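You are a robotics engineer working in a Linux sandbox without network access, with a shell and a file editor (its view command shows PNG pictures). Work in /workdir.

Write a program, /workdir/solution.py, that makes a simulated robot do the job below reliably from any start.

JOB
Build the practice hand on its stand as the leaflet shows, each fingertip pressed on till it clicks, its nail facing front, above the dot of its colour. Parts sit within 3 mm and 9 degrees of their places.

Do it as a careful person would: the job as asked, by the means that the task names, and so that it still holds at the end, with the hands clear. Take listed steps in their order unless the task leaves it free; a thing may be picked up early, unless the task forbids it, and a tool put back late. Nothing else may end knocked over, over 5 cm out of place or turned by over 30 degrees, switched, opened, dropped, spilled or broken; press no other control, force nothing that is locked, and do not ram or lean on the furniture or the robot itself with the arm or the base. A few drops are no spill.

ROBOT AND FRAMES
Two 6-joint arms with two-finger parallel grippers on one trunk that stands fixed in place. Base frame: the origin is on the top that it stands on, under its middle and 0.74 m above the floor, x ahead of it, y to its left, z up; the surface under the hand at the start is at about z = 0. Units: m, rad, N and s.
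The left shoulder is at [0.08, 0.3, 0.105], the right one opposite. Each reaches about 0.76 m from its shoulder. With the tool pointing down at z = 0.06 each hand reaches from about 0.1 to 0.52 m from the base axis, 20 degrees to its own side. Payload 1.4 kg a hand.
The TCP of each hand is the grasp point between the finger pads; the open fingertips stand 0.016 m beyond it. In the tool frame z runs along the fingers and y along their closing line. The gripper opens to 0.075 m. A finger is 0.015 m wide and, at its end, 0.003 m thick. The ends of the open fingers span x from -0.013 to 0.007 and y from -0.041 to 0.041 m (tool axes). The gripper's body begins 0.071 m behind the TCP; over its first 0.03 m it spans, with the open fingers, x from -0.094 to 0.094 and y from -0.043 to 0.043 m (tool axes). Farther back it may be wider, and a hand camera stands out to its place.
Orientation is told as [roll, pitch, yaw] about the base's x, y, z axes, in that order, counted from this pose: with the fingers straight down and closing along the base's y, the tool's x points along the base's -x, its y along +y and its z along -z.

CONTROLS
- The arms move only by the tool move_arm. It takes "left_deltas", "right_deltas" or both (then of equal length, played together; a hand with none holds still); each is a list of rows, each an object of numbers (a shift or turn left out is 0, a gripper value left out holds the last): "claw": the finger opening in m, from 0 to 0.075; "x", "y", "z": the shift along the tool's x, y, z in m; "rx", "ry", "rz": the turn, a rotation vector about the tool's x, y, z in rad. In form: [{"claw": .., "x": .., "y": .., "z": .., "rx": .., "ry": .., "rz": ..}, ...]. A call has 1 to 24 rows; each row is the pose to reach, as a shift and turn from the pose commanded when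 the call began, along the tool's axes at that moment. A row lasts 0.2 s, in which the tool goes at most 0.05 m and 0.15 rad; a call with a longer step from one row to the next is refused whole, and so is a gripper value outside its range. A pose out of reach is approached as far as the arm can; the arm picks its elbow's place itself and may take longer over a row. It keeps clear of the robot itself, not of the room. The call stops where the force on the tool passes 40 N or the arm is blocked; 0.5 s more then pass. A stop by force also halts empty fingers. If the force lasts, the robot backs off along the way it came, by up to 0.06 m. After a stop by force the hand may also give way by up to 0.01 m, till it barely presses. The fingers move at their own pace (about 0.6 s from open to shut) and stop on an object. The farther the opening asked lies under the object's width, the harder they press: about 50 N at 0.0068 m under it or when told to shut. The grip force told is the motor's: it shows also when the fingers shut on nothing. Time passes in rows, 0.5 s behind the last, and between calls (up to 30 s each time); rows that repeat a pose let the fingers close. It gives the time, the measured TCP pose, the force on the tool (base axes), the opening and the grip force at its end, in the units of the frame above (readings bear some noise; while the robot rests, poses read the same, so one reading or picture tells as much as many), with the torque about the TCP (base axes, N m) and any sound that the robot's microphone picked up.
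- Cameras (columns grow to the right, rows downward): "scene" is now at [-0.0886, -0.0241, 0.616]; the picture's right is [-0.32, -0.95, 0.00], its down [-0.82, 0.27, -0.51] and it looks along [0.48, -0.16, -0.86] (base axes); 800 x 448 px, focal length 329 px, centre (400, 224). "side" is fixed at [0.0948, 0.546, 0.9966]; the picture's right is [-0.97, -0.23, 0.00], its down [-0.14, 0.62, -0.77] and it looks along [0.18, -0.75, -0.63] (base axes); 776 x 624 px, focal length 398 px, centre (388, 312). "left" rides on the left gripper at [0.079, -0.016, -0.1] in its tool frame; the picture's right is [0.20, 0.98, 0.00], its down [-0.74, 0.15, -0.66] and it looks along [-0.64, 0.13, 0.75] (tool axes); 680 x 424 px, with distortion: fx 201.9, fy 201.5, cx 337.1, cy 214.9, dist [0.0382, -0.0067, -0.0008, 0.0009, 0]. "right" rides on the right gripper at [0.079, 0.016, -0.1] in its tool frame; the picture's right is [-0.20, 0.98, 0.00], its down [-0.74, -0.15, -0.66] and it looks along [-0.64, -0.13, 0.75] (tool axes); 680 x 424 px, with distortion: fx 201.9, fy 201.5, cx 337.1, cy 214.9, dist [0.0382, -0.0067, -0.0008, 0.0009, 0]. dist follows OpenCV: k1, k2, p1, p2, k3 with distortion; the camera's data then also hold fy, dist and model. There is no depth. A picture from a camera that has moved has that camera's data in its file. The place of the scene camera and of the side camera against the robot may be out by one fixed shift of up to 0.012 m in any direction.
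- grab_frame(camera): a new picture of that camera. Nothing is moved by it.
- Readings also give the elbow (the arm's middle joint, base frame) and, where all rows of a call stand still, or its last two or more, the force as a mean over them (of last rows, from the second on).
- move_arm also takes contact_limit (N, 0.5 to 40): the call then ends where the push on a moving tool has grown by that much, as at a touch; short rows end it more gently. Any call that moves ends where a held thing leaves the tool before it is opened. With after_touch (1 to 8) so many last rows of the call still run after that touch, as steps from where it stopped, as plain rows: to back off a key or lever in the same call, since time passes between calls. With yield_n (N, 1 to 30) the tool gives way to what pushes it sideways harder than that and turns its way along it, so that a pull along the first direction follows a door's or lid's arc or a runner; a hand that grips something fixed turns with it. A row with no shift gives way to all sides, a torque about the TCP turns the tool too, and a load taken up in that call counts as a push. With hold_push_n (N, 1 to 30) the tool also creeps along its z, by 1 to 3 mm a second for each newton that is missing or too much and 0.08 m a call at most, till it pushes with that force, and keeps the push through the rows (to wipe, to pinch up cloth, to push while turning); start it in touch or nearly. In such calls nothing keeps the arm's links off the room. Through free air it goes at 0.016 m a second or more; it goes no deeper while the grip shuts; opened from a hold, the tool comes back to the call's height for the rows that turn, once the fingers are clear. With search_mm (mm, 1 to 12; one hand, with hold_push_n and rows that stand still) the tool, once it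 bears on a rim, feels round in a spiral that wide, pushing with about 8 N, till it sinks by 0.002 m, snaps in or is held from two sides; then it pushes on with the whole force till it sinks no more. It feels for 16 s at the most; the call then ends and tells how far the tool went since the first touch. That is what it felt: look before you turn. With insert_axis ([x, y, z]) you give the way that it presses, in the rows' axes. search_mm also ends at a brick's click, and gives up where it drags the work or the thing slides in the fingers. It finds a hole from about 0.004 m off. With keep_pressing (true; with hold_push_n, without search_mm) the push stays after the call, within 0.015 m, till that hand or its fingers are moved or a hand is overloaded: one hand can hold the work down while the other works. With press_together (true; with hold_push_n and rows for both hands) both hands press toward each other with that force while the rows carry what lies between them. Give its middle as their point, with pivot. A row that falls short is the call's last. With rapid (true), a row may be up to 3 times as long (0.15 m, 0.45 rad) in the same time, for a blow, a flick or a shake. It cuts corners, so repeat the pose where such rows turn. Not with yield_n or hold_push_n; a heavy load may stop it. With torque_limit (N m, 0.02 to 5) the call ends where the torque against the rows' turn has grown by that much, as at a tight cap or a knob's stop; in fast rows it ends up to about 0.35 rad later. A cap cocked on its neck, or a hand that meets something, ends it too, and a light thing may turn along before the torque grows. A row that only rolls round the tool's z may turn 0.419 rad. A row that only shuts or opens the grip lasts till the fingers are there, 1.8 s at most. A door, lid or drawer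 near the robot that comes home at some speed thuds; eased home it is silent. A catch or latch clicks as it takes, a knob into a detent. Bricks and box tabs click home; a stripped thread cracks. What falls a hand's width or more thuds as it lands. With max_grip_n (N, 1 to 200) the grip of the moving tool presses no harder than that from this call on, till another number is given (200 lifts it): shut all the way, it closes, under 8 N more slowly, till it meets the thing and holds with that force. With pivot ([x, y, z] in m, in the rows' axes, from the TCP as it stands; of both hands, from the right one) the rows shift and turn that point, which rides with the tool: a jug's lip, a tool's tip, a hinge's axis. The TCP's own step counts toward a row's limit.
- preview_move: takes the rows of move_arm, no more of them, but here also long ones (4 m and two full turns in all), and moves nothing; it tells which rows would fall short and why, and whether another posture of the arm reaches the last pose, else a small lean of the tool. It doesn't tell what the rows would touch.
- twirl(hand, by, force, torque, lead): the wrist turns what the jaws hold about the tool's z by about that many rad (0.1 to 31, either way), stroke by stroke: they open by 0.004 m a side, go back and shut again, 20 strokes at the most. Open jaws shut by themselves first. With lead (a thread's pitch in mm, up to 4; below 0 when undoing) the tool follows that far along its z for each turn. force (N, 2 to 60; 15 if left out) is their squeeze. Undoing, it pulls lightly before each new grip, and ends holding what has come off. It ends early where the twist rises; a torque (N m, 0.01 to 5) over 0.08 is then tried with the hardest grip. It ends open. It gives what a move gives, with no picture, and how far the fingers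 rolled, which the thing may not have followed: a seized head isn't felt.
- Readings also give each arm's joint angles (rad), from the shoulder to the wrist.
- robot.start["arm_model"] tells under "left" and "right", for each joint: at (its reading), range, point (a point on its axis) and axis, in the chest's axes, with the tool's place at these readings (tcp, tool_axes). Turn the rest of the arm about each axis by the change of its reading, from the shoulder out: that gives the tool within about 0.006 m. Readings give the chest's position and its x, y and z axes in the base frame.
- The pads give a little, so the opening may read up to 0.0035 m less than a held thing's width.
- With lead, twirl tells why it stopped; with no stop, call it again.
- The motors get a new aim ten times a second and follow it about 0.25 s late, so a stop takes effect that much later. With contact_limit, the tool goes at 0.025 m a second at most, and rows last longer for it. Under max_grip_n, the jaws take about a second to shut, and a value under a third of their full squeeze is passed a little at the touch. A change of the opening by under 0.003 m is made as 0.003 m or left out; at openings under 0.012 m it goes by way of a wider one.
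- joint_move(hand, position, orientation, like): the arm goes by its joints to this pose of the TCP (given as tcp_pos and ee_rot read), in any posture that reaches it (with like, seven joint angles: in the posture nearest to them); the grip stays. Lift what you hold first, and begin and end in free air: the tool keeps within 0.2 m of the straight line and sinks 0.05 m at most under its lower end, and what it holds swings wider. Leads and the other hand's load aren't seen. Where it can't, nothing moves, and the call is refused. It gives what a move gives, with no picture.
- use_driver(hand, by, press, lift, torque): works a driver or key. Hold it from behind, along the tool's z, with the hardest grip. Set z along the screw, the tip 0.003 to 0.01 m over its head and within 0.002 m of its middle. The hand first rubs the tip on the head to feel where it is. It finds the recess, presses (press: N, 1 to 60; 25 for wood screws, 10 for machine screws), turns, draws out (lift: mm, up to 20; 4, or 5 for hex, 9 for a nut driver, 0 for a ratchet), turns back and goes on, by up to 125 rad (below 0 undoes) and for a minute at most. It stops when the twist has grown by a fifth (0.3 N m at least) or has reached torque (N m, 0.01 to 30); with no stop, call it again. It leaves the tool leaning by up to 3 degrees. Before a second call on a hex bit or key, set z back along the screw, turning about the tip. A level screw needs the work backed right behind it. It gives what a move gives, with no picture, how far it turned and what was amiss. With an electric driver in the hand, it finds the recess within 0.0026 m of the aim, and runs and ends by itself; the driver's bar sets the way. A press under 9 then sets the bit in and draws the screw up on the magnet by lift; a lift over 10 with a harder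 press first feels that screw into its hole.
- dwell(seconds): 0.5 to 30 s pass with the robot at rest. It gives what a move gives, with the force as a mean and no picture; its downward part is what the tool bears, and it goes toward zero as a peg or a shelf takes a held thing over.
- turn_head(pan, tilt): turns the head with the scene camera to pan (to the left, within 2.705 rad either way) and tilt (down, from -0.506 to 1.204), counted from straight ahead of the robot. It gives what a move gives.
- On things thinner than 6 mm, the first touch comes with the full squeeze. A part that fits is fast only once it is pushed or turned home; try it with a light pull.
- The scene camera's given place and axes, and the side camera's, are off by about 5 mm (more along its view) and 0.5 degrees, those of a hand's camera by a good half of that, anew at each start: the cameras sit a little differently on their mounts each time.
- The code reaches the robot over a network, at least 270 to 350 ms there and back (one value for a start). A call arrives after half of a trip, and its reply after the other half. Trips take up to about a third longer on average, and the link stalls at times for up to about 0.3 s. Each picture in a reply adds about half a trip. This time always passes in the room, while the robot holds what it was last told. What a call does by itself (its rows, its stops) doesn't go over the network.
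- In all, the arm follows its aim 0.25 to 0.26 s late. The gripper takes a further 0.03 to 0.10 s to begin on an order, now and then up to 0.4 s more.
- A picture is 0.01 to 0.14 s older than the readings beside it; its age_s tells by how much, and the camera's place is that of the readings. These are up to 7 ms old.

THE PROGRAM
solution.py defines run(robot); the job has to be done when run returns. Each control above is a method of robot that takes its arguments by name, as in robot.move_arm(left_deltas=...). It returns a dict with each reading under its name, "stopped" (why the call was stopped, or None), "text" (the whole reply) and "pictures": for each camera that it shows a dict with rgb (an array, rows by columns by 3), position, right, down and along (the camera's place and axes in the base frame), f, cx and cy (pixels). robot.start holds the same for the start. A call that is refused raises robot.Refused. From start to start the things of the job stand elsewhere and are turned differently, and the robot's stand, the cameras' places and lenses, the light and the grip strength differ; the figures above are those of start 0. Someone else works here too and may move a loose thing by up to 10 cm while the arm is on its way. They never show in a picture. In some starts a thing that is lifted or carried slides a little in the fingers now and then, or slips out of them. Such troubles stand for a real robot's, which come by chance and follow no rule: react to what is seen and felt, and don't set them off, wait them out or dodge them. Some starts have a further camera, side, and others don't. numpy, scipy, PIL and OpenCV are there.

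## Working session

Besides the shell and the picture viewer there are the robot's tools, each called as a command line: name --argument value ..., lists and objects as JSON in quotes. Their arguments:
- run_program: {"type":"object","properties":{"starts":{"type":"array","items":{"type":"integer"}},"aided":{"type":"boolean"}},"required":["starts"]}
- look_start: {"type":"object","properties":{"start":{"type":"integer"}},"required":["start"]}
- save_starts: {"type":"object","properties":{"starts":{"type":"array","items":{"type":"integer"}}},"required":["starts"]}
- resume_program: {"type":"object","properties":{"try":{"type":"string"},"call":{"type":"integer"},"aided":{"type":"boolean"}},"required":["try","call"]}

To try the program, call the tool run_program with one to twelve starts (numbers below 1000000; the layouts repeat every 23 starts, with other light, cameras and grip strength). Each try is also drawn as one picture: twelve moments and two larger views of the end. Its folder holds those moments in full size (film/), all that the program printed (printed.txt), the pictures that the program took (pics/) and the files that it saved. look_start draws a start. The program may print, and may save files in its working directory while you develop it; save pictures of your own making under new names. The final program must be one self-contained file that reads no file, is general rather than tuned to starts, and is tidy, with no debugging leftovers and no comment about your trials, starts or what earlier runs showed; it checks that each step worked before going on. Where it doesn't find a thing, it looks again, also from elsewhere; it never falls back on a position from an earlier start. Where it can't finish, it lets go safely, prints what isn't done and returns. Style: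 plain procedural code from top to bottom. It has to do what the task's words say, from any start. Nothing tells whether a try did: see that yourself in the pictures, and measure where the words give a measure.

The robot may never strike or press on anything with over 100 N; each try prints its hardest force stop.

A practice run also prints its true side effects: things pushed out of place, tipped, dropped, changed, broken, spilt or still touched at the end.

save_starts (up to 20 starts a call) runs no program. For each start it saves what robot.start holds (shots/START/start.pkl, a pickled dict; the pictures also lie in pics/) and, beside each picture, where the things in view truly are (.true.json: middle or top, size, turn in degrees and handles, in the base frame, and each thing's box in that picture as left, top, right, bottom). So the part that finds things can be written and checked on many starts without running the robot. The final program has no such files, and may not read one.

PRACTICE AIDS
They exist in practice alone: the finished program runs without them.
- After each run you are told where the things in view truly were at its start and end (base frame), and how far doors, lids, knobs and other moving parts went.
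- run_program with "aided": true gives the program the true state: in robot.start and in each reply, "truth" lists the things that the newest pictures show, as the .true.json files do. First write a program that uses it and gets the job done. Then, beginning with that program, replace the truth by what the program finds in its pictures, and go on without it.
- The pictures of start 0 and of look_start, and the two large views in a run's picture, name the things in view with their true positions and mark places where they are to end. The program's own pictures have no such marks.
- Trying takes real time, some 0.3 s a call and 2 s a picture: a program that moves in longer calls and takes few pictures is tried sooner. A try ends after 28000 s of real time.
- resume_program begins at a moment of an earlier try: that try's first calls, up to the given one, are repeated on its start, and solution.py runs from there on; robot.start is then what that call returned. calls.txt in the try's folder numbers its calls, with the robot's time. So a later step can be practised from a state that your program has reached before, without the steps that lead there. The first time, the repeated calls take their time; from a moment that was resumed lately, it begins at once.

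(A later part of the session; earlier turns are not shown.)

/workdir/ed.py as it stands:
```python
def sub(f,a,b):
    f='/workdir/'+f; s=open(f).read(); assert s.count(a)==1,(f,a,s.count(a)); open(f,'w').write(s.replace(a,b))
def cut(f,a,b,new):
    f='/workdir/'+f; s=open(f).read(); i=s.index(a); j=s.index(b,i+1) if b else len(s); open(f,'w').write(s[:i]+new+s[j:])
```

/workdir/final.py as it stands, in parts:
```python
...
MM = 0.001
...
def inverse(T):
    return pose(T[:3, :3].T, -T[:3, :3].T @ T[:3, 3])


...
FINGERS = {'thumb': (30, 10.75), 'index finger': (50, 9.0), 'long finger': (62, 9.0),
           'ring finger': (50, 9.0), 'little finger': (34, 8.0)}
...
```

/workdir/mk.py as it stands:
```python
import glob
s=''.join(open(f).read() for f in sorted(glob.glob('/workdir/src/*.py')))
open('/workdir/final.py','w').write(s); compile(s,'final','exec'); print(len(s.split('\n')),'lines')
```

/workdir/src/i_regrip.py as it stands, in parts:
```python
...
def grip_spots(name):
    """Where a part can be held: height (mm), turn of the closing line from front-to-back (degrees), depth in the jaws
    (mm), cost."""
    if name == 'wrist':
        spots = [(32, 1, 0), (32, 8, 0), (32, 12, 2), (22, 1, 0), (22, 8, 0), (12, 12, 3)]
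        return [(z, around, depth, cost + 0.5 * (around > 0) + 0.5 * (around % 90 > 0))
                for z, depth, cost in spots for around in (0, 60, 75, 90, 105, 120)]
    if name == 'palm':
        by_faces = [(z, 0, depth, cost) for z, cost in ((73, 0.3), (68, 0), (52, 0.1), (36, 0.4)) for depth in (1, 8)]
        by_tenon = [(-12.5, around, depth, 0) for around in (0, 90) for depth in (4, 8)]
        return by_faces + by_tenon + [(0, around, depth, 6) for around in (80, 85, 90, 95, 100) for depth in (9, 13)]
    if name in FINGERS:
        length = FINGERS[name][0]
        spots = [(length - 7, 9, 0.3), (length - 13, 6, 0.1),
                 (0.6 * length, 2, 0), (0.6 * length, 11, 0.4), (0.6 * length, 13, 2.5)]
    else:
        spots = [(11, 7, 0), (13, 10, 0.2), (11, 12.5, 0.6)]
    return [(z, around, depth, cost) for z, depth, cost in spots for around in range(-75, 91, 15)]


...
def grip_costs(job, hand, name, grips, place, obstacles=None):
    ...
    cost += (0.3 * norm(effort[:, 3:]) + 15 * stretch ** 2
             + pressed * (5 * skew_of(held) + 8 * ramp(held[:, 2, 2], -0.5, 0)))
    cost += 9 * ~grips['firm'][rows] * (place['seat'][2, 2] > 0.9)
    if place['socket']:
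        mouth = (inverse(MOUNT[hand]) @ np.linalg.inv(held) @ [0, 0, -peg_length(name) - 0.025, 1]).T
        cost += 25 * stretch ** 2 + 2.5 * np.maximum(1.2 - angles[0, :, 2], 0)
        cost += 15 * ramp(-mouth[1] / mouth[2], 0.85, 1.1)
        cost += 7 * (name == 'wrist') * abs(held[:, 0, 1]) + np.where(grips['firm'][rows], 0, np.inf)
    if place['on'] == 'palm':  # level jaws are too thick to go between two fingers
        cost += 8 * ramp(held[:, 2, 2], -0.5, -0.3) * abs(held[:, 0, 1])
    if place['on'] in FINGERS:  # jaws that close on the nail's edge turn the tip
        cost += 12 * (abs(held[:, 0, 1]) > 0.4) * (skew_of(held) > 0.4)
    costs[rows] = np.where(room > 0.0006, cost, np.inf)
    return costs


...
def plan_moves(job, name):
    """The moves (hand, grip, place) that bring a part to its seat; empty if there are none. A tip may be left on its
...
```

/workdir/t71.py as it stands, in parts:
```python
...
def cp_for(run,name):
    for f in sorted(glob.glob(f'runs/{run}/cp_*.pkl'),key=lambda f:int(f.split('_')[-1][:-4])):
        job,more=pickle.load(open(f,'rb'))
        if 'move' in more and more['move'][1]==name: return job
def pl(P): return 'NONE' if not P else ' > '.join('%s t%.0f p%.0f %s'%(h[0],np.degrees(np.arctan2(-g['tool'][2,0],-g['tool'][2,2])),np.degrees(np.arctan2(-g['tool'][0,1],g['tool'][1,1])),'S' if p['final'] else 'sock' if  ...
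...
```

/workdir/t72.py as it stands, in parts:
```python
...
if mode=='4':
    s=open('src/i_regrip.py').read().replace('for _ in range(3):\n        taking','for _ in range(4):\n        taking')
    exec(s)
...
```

```bash
cd /workdir && export OMP_NUM_THREADS=1 OPENBLAS_NUM_THREADS=1 && python3 - <<'E'
from ed import sub
sub('src/i_regrip.py',"level jaws are too thick to go between two fingers","level jaws have little room between two fingers")
E
cat > t74.py <<'E'
import sys
runs=sys.argv[1:]; sys.argv=sys.argv[:1]
exec(open('t71.py').read())
for run in runs:
    o=[]
    for name in FINGERS:
        job=cp_for(run,name); t=time.time(); P=plan_moves(job,name)
        o.append('%s %s d%s %.0fs'%(name[:3],pl(P),[int(round(1000*inverse(g['tool'])[2]@[0,0,0.6*FINGERS[name][0]*MM,1])) for h,g,p in P],time.time()-t))
    print(run,' | '.join(o),flush=True)
E
timeout 300 python3 t74.py 055_start316 055_start310 055_start311 055_start300 055_start314 055_start315 055_start317; for s in 316 310 311 300 314 315 317; do grep -h "^PLAN" runs/055_start$s/log.txt | grep -E "thumb|finger" | sed 's/ cpu.*//; s/PLAN //; s/ finger//' | tr '\n' '|'; echo; done; cat o1.txt
```

```text
055_start316 thu l t-60 p-105 up > r t20 p180 S d[13, 5] 37s | ind r t25 p-0 S d[2] 2s | lon r t30 p-0 S d[16] 2s | rin r t25 p180 S d[12] 2s | lit r t30 p-0 S d[7] 2s
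055_start310 thu r t25 p180 S d[14] 2s | ind r t30 p-0 S d[2] 2s | lon r t30 p180 S d[16] 2s | rin r t25 p180 S d[2] 2s | lit r t20 p180 S d[7] 2s
055_start311 thu l t30 p165 sock > r t25 p-0 S d[13, 5] 6s | ind r t25 p-0 S d[2] 2s | lon r t30 p-0 S d[16] 2s | rin r t20 p180 S d[2] 2s | lit r t30 p-0 S d[7] 2s
055_start300 thu r t90 p90 lie > l t55 p90 up > l t20 p180 S d[11, 11, 5] 59s | ind r t30 p90 S d[2] 2s | lon r t30 p90 S d[24] 2s | rin r t30 p90 S d[20] 2s | lit r t30 p90 S d[7] 2s
055_start314 thu r t20 p-0 S d[14] 2s | ind r t25 p-0 S d[2] 2s | lon r t35 p-0 S d[16] 2s | rin r t25 p180 S d[2] 2s | lit r t20 p-90 S d[7] 2s
055_start315 thu r t20 p-0 S d[14] 2s | ind r t25 p-0 S d[2] 2s | lon r t30 p-0 S d[16] 2s | rin r t25 p180 S d[12] 2s | lit r t30 p-0 S d[7] 2s
055_start317 thu r t25 p180 S d[5] 2s | ind r t30 p-0 S d[2] 2s | lon r t30 p-0 S d[16] 2s | rin r t20 p-0 S d[2] 2s | lit r t30 p-0 S d[7] 2s
thumb L t-80 p-90 Nlie > L t55 p90 Nup > R t20 p180 SEAT 0.0|thumb L t50 p90 fsock > R t25 p-0 SEAT 0.0|thumb R t25 p-0 SEAT 0.0|little R t30 p-0 SEAT 0.0|ring R t25 p180 SEAT 0.0|index R t25 p-0 SEAT 0.0|long R t30 p-0 SEAT 0.0|
thumb R t25 p180 SEAT 0.0|little R t20 p180 SEAT 0.0|ring R t25 p180 SEAT 0.0|index R t30 p-0 SEAT 0.0|long R t30 p180 SEAT 0.0|
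thumb L t30 p165 fsock > R t25 p-0 SEAT 0.0|thumb L t30 p-30 fsock > R t25 p180 SEAT 0.0|thumb R t25 p180 SEAT 0.0|little R t30 p-0 SEAT 0.0|ring R t20 p180 SEAT 0.0|index R t25 p-0 SEAT 0.0|long R t30 p-0 SEAT 0.0|
thumb R t90 p90 Nlie > L t55 p90 Nup > L t20 p180 SEAT 0.0|thumb L t55 p90 Nup > L t20 p180 SEAT 0.0|thumb L t20 p180 SEAT 0.0|little R t30 p90 SEAT 0.0|ring R t30 p90 SEAT 0.0|index R t30 p90 SEAT 0.0|long R t30 p90 SEAT 0.0|
thumb R t20 p-0 SEAT 0.0|little R t20 p-90 SEAT 0.0|ring R t25 p180 SEAT 0.0|index R t25 p-0 SEAT 0.0|long R t35 p-0 SEAT 0.0|
thumb R t20 p-0 SEAT 0.0|little R t30 p-0 SEAT 0.0|ring R t25 p180 SEAT 0.0|index R t25 p-0 SEAT 0.0|long R t30 p-0 SEAT 0.0|
thumb R t25 p180 SEAT 0.0|little R t30 p-0 SEAT 0.0|ring R t20 p-0 SEAT 0.0|index R t30 p-0 SEAT 0.0|long R t30 p-0 SEAT 0.0|
## 055_start316 little finger
   [ 0.307 -0.187  0.008] roll 0 r t65 p-90 S 5s
   [ 0.405 -0.211  0.032] roll 0 NONE 26s
   [ 0.232 -0.192  0.008] roll 0 r t100 p-90 lie > r t55 p-90 S 28s
   [ 0.301 -0.325  0.008] roll 0 r t110 p-90 lie > r t55 p-90 S 36s
   [ 0.328 -0.157  0.008] roll -29 NONE 146s
   [ 0.26  -0.233  0.008] roll 0 r t-90 p105 lie > r t55 p-90 S 40s
   [ 0.29  -0.194  0.008] roll 29 r t80 p-105 S 52s
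   [ 0.302 -0.176  0.008] roll 90 NONE 27s
   [ 0.247 -0.26   0.008] roll 0 r t110 p-90 lie > r t55 p-90 S 37s
```

```bash
cd /workdir && export OMP_NUM_THREADS=1 OPENBLAS_NUM_THREADS=1 && pkill -f t71.py; python3 - <<'E'
from ed import sub
sub('src/i_regrip.py',"""        length = FINGERS[name][0]
        spots""","""        length, radius = FINGERS[name]
        spots""")
sub('src/i_regrip.py',"(0.6 * length, 13, 2.5)]","(0.6 * length, 21 - radius, 2.5)]")
E
timeout 200 python3 t74.py 055_start316; python3 mk.py && python3 lint.py && cp final.py solution.py && cp final.py old/final_056.py && rm -rf old/src_056 && cp -r src old/src_056 && wc -l solution.py
```

```text
055_start316 thu l t-80 p-90 lie > l t55 p90 up > r t20 p180 S d[11, 11, 5] 57s | ind r t25 p-0 S d[2] 2s | lon r t30 p-0 S d[16] 2s | rin r t25 p180 S d[12] 2s | lit r t30 p-0 S d[7] 2s
2458 lines
unused ['run']
twice []
try_guesses unused locals {'count'}
keys never read ['claw']
longest [120, 120, 120, 120, 120, 120, 120, 120]
["        print(f'Trouble in {step.__name__}: {trouble}.')", "        print('The practice hand is built.')", "        print('Not done: ' + (', '.join(name for name in SEATS if name not in job['done']) or 'parking the arms') + '.')"]
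2457 solution.py
```

```bash
cd /workdir && grep -n "def try_guesses" -A22 solution.py
```

```text
846:def try_guesses(job, shots, guesses, spread, colour=None):
847-    """Fit each guess (name, what it rides on, pose) to the pictures; gives its share of outline borne out and pose."""
848-    forks = [fork_of(job) for _ in guesses]
849-    for fork, guess in zip(forks, guesses):
850-        put(fork, *guess, spread)
851-    for _ in range(2):
852-        counts = np.zeros((len(forks), 2))
853-        for view in revisit(job, shots):
854-            for fork, (name, _, _), count in zip(forks, guesses, counts):
855-                fork['arms'][view['hand']].update(stance(job, view['hand']))
856-                drift(fork)
857-                fit_view(fork, view, [name])
858-                for line in view['lines'].values():
859-                    weight = line['weight'] if colour is None else line['weight'][line['inner'] == colour]
860-                    count += len(weight), weight.sum()
861-    return share_of(counts), [fork['things'][name]['pose'] for fork, (name, _, _) in zip(forks, guesses)]
862-
863-
864-def find_roll(job, shots, name):
865-    """A finger is nearly round, so its turn about itself is told by its steel ends alone."""
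866-    thing, angles = job['things'][name], np.arange(-90, 90, 6) * DEG
867-    shares, _ = try_guesses(job, shots, [(name, thing['on'], thing['pose'] @ spin(EZ, angle)) for angle in angles],
868-                            doubt(1, 0.2, tilt=2), STEEL)
```

run_program --starts '[318,319,320,321,322,323]'

```text
start 318: the program ran to its end; ended at 1361 s after 660 calls; force stops 0; side effects: none; picture: runs/056_start318/film.png
truly, at the start (base frame, m): hand stand middle [0.269, -0.214, 0.012], turned 143.0 degrees; practice little finger middle [0.355, -0.475, 0.033], turned -90.0 degrees; wrist piece middle [0.178, 0.144, 0.033], turned -98.0 degrees; palm piece middle [0.282, 0.128, 0.055], turned -98.0 degrees; practice finger middle [0.355, -0.397, 0.041], turned -90.0 degrees; practice long finger middle [0.355, -0.514, 0.047], turned -90.0 degrees; practice finger middle [0.355, -0.553, 0.041], turned -90.0 degrees; practice thumb middle [0.441, -0.42, 0.027], turned 160.0 degrees; blue fingertip middle [0.255, -0.436, 0.034], turned -90.0 degrees; teal fingertip middle [0.255, -0.553, 0.034], turned -90.0 degrees; yellow fingertip middle [0.255, -0.397, 0.034], turned -90.0 degrees; pink fingertip middle [0.255, -0.514, 0.034], turned -90.0 degrees; red fingertip middle [0.255, -0.475, 0.034], turned -90.0 degrees; finger holder middle [0.305, -0.475, 0.012], turned -90.0 degrees; palm holder middle [0.233, 0.136, 0.01], turned -98.0 degrees; practice hand leaflet middle [0.513, 0.013, 0.133], turned -93.0 degrees
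truly, at the end (base frame, m): hand stand middle [0.269, -0.214, 0.012], turned 143.0 degrees; practice little finger middle [0.291, -0.24, 0.163], turned -36.0 degrees; wrist piece middle [0.264, -0.221, 0.037], turned 144.0 degrees; palm piece middle [0.254, -0.213, 0.097], turned 144.0 degrees; practice finger middle [0.273, -0.228, 0.171], turned -36.0 degrees; practice long finger middle [0.255, -0.215, 0.177], turned -36.0 degrees; practice finger middle [0.238, -0.202, 0.171], turned -36.0 degrees; practice thumb middle [0.215, -0.185, 0.129], turned 144.0 degrees; blue fingertip middle [0.291, -0.24, 0.201], turned 145.0 degrees; teal fingertip middle [0.273, -0.227, 0.217], turned 143.0 degrees; yellow fingertip middle [0.255, -0.214, 0.228], turned 144.0 degrees; pink fingertip middle [0.238, -0.202, 0.217], turned 145.0 degrees; red fingertip middle [0.216, -0.185, 0.165], turned 144.0 degrees; finger holder middle [0.305, -0.475, 0.012], turned -90.0 degrees
The practice hand is built.

start 319: the program ran to its end; ended at 1608 s after 705 calls; force stops 0; side effects: none; picture: runs/056_start319/film.png
truly, at the start (base frame, m): hand stand middle [0.397, -0.264, 0.012], turned 108.0 degrees; practice little finger middle [0.12, -0.127, 0.033], turned 135.0 degrees; wrist piece middle [0.603, -0.423, 0.033], turned 139.0 degrees; palm piece middle [0.469, -0.594, 0.039], turned -41.0 degrees; practice finger middle [0.175, -0.182, 0.041], turned 135.0 degrees; practice long finger middle [0.093, -0.1, 0.047], turned 135.0 degrees; practice finger middle [0.065, -0.072, 0.041], turned 135.0 degrees; practice thumb middle [0.112, 0.046, 0.027], turned -118.0 degrees; blue fingertip middle [0.219, -0.084, 0.034], turned 135.0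 degrees; teal fingertip middle [0.136, -0.001, 0.034], turned 135.0 degrees; yellow fingertip middle [0.246, -0.111, 0.034], turned 135.0 degrees; pink fingertip middle [0.164, -0.029, 0.034], turned 135.0 degrees; red fingertip middle [0.191, -0.056, 0.034], turned 135.0 degrees; palm holder middle [0.567, -0.465, 0.01], turned 139.0 degrees; practice hand leaflet middle [0.242, -0.549, 0.133], turned 141.0 degrees; finger holder middle [0.156, -0.092, 0.012], turned 135.0 degrees
truly, at the end (base frame, m): hand stand middle [0.397, -0.264, 0.012], turned 108.0 degrees; practice little finger middle [0.399, -0.299, 0.163], turned 108.0 degrees; wrist piece middle [0.389, -0.267, 0.037], turned 108.0 degrees; palm piece middle [0.384, -0.255, 0.097], turned 109.0 degrees; practice finger middle [0.392, -0.278, 0.171], turned 108.0 degrees; practice long finger middle [0.385, -0.257, 0.177], turned -71.0 degrees; practice finger middle [0.378, -0.236, 0.171], turned 109.0 degrees; practice thumb middle [0.369, -0.21, 0.129], turned -70.0 degrees; blue fingertip middle [0.399, -0.299, 0.2], turned 107.0 degrees; teal fingertip middle [0.392, -0.278, 0.216], turned 110.0 degrees; yellow fingertip middle [0.385, -0.257, 0.228], turned 107.0 degrees; pink fingertip middle [0.378, -0.236, 0.216], turned 108.0 degrees; red fingertip middle [0.37, -0.21, 0.165], turned 106.0 degrees; practice hand leaflet middle [0.242, -0.55, 0.133], turned 141.0 degrees
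Trouble in work: the palm is not where it was.
The practice hand is built.

start 320: the program ran to its end; ended at 1267 s after 615 calls; force stops 0; side effects: none; picture: runs/056_start320/film.png
truly, at the start (base frame, m): hand stand middle [0.353, -0.172, 0.012], turned -119.0 degrees; practice little finger middle [0.12, -0.127, 0.033], turned 135.0 degrees; wrist piece middle [0.6, -0.439, 0.033], turned 159.0 degrees; palm piece middle [0.561, -0.537, 0.055], turned 159.0 degrees; practice finger middle [0.175, -0.182, 0.041], turned 135.0 degrees; practice long finger middle [0.093, -0.1, 0.047], turned 135.0 degrees; practice finger middle [0.065, -0.072, 0.041], turned 135.0 degrees; practice thumb middle [0.133, -0.257, 0.027], turned 119.0 degrees; blue fingertip middle [0.219, -0.084, 0.034], turned 135.0 degrees; teal fingertip middle [0.136, -0.001, 0.034], turned 135.0 degrees; yellow fingertip middle [0.246, -0.111, 0.034], turned 135.0 degrees; pink fingertip middle [0.164, -0.029, 0.034], turned 135.0 degrees; red fingertip middle [0.191, -0.056, 0.034], turned 135.0 degrees; palm holder middle [0.58, -0.491, 0.01], turned 159.0 degrees; finger holder middle [0.156, -0.092, 0.012], turned 135.0 degrees; practice hand leaflet middle [0.302, -0.629, 0.133], turned 133.0 degrees
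truly, at the end (base frame, m): hand stand middle [0.353, -0.172, 0.012], turned -119.0 degrees; practice little finger middle [0.375, -0.147, 0.163], turned 62.0 degrees; wrist piece middle [0.359, -0.176, 0.037], turned -118.0 degrees; palm piece middle [0.353, -0.187, 0.097], turned -118.0 degrees; practice finger middle [0.365, -0.166, 0.171], turned 61.0 degrees; practice long finger middle [0.354, -0.186, 0.177], turned 62.0 degrees; practice finger middle [0.343, -0.205, 0.171], turned 63.0 degrees; practice thumb middle [0.33, -0.23, 0.129], turned 62.0 degrees; blue fingertip middle [0.375, -0.146, 0.2], turned -115.0 degrees; teal fingertip middle [0.364, -0.166, 0.216], turned -118.0 degrees; yellow fingertip middle [0.353, -0.185, 0.228], turned -114.0 degrees; pink fingertip middle [0.343, -0.204, 0.216], turned -116.0 degrees; red fingertip middle [0.33, -0.229, 0.165], turned -116.0 degrees; practice hand leaflet middle [0.302, -0.629, 0.133], turned 133.0 degrees
The practice hand is built.

start 321: the program ran to its end; ended at 1678 s after 699 calls; force stops 0; side effects: none; picture: runs/056_start321/film.png
truly, at the start (base frame, m): hand stand middle [0.361, -0.261, 0.012], turned -155.0 degrees; practice little finger middle [0.114, -0.117, 0.033], turned 135.0 degrees; wrist piece middle [0.576, -0.434, 0.033], turned 122.0 degrees; palm piece middle [0.487, -0.489, 0.055], turned 122.0 degrees; practice finger middle [0.169, -0.171, 0.041], turned 135.0 degrees; practice long finger middle [0.086, -0.089, 0.047], turned 135.0 degrees; practice finger middle [0.058, -0.062, 0.041], turned 135.0 degrees; practice thumb middle [0.269, -0.134, 0.027], turned -48.0 degrees; blue fingertip middle [0.212, -0.073, 0.034],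 turned 135.0 degrees; teal fingertip middle [0.142, 0.013, 0.024], turned 29.0 degrees; yellow fingertip middle [0.24, -0.1, 0.034], turned 135.0 degrees; pink fingertip middle [0.157, -0.018, 0.034], turned 135.0 degrees; red fingertip middle [0.184, -0.045, 0.034], turned 135.0 degrees; palm holder middle [0.529, -0.463, 0.01], turned 122.0 degrees; wax warmer middle [0.468, -0.256, -0.156], turned 135.0 degrees; practice hand leaflet middle [0.238, -0.556, 0.133], turned 139.0 degrees
truly, at the end (base frame, m): hand stand middle [0.31, -0.245, 0.012], turned -154.0 degrees; practice little finger middle [0.343, -0.237, 0.163], turned 26.0 degrees; wrist piece middle [0.314, -0.252, 0.037], turned -154.0 degrees; palm piece middle [0.302, -0.257, 0.097], turned -154.0 degrees; practice finger middle [0.324, -0.246, 0.171], turned -154.0 degrees; practice long finger middle [0.303, -0.256, 0.177], turned 26.0 degrees; practice finger middle [0.284, -0.266, 0.171], turned 26.0 degrees; practice thumb middle [0.259, -0.277, 0.129], turned 26.0 degrees; blue fingertip middle [0.343, -0.236, 0.2], turned -152.0 degrees; teal fingertip middle [0.324, -0.246, 0.216], turned -153.0 degrees; yellow fingertip middle [0.303, -0.256, 0.228], turned -153.0 degrees; pink fingertip middle [0.284, -0.266, 0.216], turned -152.0 degrees; red fingertip middle [0.259, -0.277, 0.164], turned -155.0 degrees; practice hand leaflet middle [0.238, -0.556, 0.133], turned 139.0 degrees
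Trouble in work: the stand is not where it was.
Trouble in work: the teal tip cannot be found or taken yet.
The practice hand is built.

start 322: the program ran to its end; ended at 1640 s after 736 calls; force stops 0; side effects: none; picture: runs/056_start322/film.png
truly, at the start (base frame, m): hand stand middle [0.213, -0.192, 0.012], turned 91.0 degrees; practice little finger middle [0.367, -0.513, 0.033], turned -100.0 degrees; wrist piece middle [0.19, 0.1, 0.031], turned -175.0 degrees; palm piece middle [0.377, 0.112, 0.055], turned -84.0 degrees; practice finger middle [0.38, -0.436, 0.041], turned -100.0 degrees; practice long finger middle [0.36, -0.551, 0.047], turned -100.0 degrees; practice finger middle [0.353, -0.589, 0.041], turned -100.0 degrees; practice thumb middle [0.406, -0.368, 0.027], turned 156.0 degrees; blue fingertip middle [0.274, -0.457, 0.034], turned -100.0 degrees; teal fingertip middle [0.254, -0.572, 0.034], turned -100.0 degrees; yellow fingertip middle [0.281, -0.419, 0.034], turned -100.0 degrees; pink fingertip middle [0.261, -0.534, 0.034], turned -100.0 degrees; red fingertip middle [0.268, -0.496, 0.034], turned -100.0 degrees; finger holder middle [0.317, -0.504, 0.012], turned -100.0 degrees; palm holder middle [0.328, 0.108, 0.01], turned -84.0 degrees; purple t-shirt middle [0.449, -0.806, 0.046], its own corners (two of the hem, then the upper outer ends) [[0.547, -0.849, 0.002], [0.515, -0.83, 0.002], [0.545, -0.767, 0.031], [0.544, -0.78, 0.004]], the middle of its top edge [0.39, -0.785, 0.079], 12% lying open
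truly, at the end (base frame, m): hand stand middle [0.213, -0.192, 0.012], turned 91.0 degrees; practice little finger middle [0.206, -0.226, 0.163], turned -89.0 degrees; wrist piece middle [0.205, -0.193, 0.037], turned -89.0 degrees; palm piece middle [0.205, -0.18, 0.097], turned 91.0 degrees; practice finger middle [0.206, -0.204, 0.171], turned -90.0 degrees; practice long finger middle [0.205, -0.183, 0.177], turned 91.0 degrees; practice finger middle [0.205, -0.161, 0.171], turned -89.0 degrees; practice thumb middle [0.204, -0.132, 0.129], turned -89.0 degrees; blue fingertip middle [0.206, -0.226, 0.201], turned 91.0 degrees; teal fingertip middle [0.206, -0.204, 0.217], turned 91.0 degrees; yellow fingertip middle [0.205, -0.182, 0.229], turned 91.0 degrees; pink fingertip middle [0.205, -0.161, 0.217], turned 91.0 degrees; red fingertip middle [0.204, -0.132, 0.164], turned 92.0 degrees; finger holder middle [0.317, -0.504, 0.012], turned -100.0 degrees
The practice hand is built.

start 323: the program ran to its end; ended at 1557 s after 709 calls; force stops 0; side effects: none; picture: runs/056_start323/film.png
truly, at the start (base frame, m): hand stand middle [0.139, 0.06, 0.012], turned 4.0 degrees; practice little finger middle [0.321, -0.217, 0.033], turned -87.0 degrees; wrist piece middle [0.228, 0.294, 0.033], turned -96.0 degrees; palm piece middle [0.333, 0.283, 0.055], turned -96.0 degrees; practice finger middle [0.316, -0.139, 0.041], turned -87.0 degrees; practice long finger middle [0.323, -0.256, 0.047], turned -87.0 degrees; practice finger middle [0.326, -0.295, 0.041], turned -87.0 degrees; practice thumb middle [0.201, -0.404, 0.01], turned 16.0 degrees; blue fingertip middle [0.218, -0.184, 0.034], turned -87.0 degrees;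 teal fingertip middle [0.225, -0.301, 0.034], turned -87.0 degrees; yellow fingertip middle [0.216, -0.145, 0.034], turned -87.0 degrees; pink fingertip middle [0.223, -0.262, 0.034], turned -87.0 degrees; red fingertip middle [0.221, -0.223, 0.034], turned -87.0 degrees; palm holder middle [0.283, 0.289, 0.01], turned -96.0 degrees; finger holder middle [0.271, -0.22, 0.012], turned -87.0 degrees; practice hand leaflet middle [0.525, 0.14, 0.133], turned -90.0 degrees
truly, at the end (base frame, m): hand stand middle [0.139, 0.06, 0.012], turned 4.0 degrees; practice little finger middle [0.105, 0.065, 0.163], turned 5.0 degrees; wrist piece middle [0.139, 0.068, 0.037], turned -175.0 degrees; palm piece middle [0.151, 0.069, 0.097], turned 5.0 degrees; practice finger middle [0.128, 0.067, 0.171], turned 4.0 degrees; practice long finger middle [0.149, 0.068, 0.177], turned 5.0 degrees; practice finger middle [0.171, 0.07, 0.171], turned 5.0 degrees; practice thumb middle [0.199, 0.072, 0.129], turned 5.0 degrees; blue fingertip middle [0.105, 0.064, 0.2], turned 3.0 degrees; teal fingertip middle [0.128, 0.066, 0.216], turned 5.0 degrees; yellow fingertip middle [0.149, 0.068, 0.228], turned 7.0 degrees; pink fingertip middle [0.171, 0.07, 0.217], turned 5.0 degrees; red fingertip middle [0.199, 0.072, 0.165], turned 5.0 degrees; purple t-shirt middle [0.399, -0.556, 0.046], its own corners (two of the hem, then the upper outer ends) [[0.497, -0.599, 0.002], [0.465, -0.58, 0.002], [0.495, -0.517, 0.031], [0.494, -0.53, 0.004]], the middle of its top edge [0.34, -0.535, 0.079], 12% lying open
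truly, parts that move: nail drill bit turns from 0 (shut) to 360 (open) degrees: -0 at the start, -0 to -0 on the way, -0 at the end
Trouble in work: the red tip does not click.
The practice hand is built.
```

```bash
cd /workdir && tail -2 ends.txt && cat meas.py && cat >> ends.txt <<'E'
318|269 -214 143|291 -240 163 -36|264 -221 37 144|254 -213 97 144|273 -228 171 -36|255 -215 177 -36|238 -202 171 -36|215 -185 129 144|291 -240 201 145|273 -227 217 143|255 -214 228 144|238 -202 217 145|216 -185 165 144
319|397 -264 108|399 -299 163 108|389 -267 37 108|384 -255 97 109|392 -278 171 108|385 -257 177 -71|378 -236 171 109|369 -210 129 -70|399 -299 200 107|392 -278 216 110|385 -257 228 107|378 -236 216 108|370 -210 165 106
320|353 -172 -119|375 -147 163 62|359 -176 37 -118|353 -187 97 -118|365 -166 171 61|354 -186 177 62|343 -205 171 63|330 -230 129 62|375 -146 200 -115|364 -166 216 -118|353 -185 228 -114|343 -204 216 -116|330 -229 165 -116
321|310 -245 -154|343 -237 163 26|314 -252 37 -154|302 -257 97 -154|324 -246 171 -154|303 -256 177 26|284 -266 171 26|259 -277 129 26|343 -236 200 -152|324 -246 216 -153|303 -256 228 -153|284 -266 216 -152|259 -277 164 -155
322|213 -192 91|206 -226 163 -89|205 -193 37 -89|205 -180 97 91|206 -204 171 -90|205 -183 177 91|205 -161 171 -89|204 -132 129 -89|206 -226 201 91|206 -204 217 91|205 -182 229 91|205 -161 217 91|204 -132 164 92
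323|139 60 4|105 65 163 5|139 68 37 -175|151 69 97 5|128 67 171 4|149 68 177 5|171 70 171 5|199 72 129 5|105 64 200 3|128 66 216 5|149 68 228 7|171 70 217 5|199 72 165 5
E
python3 meas.py 318
```

```text
314|347 -246 -31|321 -223 163 150|350 -239 37 -31|361 -246 97 -30|340 -234 171 150|360 -245 177 -30|379 -256 171 -30|403 -270 129 -30|322 -224 201 -30|340 -234 216 -29|360 -245 228 -33|378 -256 217 -30|403 -270 165 -32
315|428 -238 -159|462 -233 163 21|431 -245 37 21|419 -249 97 -159|441 -241 171 -159|420 -248 177 21|401 -256 171 21|374 -266 129 21|462 -233 200 -158|441 -240 216 -158|420 -248 228 -159|400 -256 216 -160|374 -266 165 -160
"meas.py: errors of true end poses (mm, deg) against the places on the stand; rows: start, stand, then the parts in ORDER"
import numpy as np,sys
ORDER='little wrist palm ring long index thumb blue teal yellow pink red'.split()
X=dict(little=-33,wrist=0,palm=12.8,ring=-11,long=11,index=33,thumb=61,blue=-33,teal=-11,yellow=11,pink=33,red=61)
Z=dict(little=162.5,wrist=37,palm=97,ring=170.5,long=176.5,index=170.5,thumb=128.5,blue=200,teal=216,yellow=228,pink=216,red=164)
for l in open('ends.txt'):
    s,*parts=l.split('|'); st,*parts=[np.array(p.split(),float) for p in parts]
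    if sys.argv[1:] and int(s)<int(sys.argv[1]): continue
    a=np.radians(st[2]); R=np.array([[np.cos(a),-np.sin(a)],[np.sin(a),np.cos(a)]]); d={};t={}
    for n,p in zip(ORDER,parts):
        d[n]=np.linalg.norm(np.r_[st[:2]+R@[X[n],8],Z[n]]-p[:3]); m=360 if n in('palm','blue','teal','yellow','pink','red') else 180
        t[n]=abs((p[3]-st[2]+m/2)%m-m/2)
    print(s,len(parts),'worst place %.1f mm (%s), worst turn %.0f deg (%s)'%(max(d.values()),max(d,key=d.get),max(t.values()),max(t,key=t.get)))
318 12 worst place 1.8 mm (pink), worst turn 2 deg (blue)
319 12 worst place 2.2 mm (thumb), worst turn 2 deg (thumb)
320 12 worst place 1.7 mm (yellow), worst turn 5 deg (yellow)
321 12 worst place 2.0 mm (thumb), worst turn 2 deg (blue)
322 12 worst place 2.2 mm (pink), worst turn 1 deg (ring)
323 12 worst place 1.8 mm (blue), worst turn 3 deg (yellow)
```

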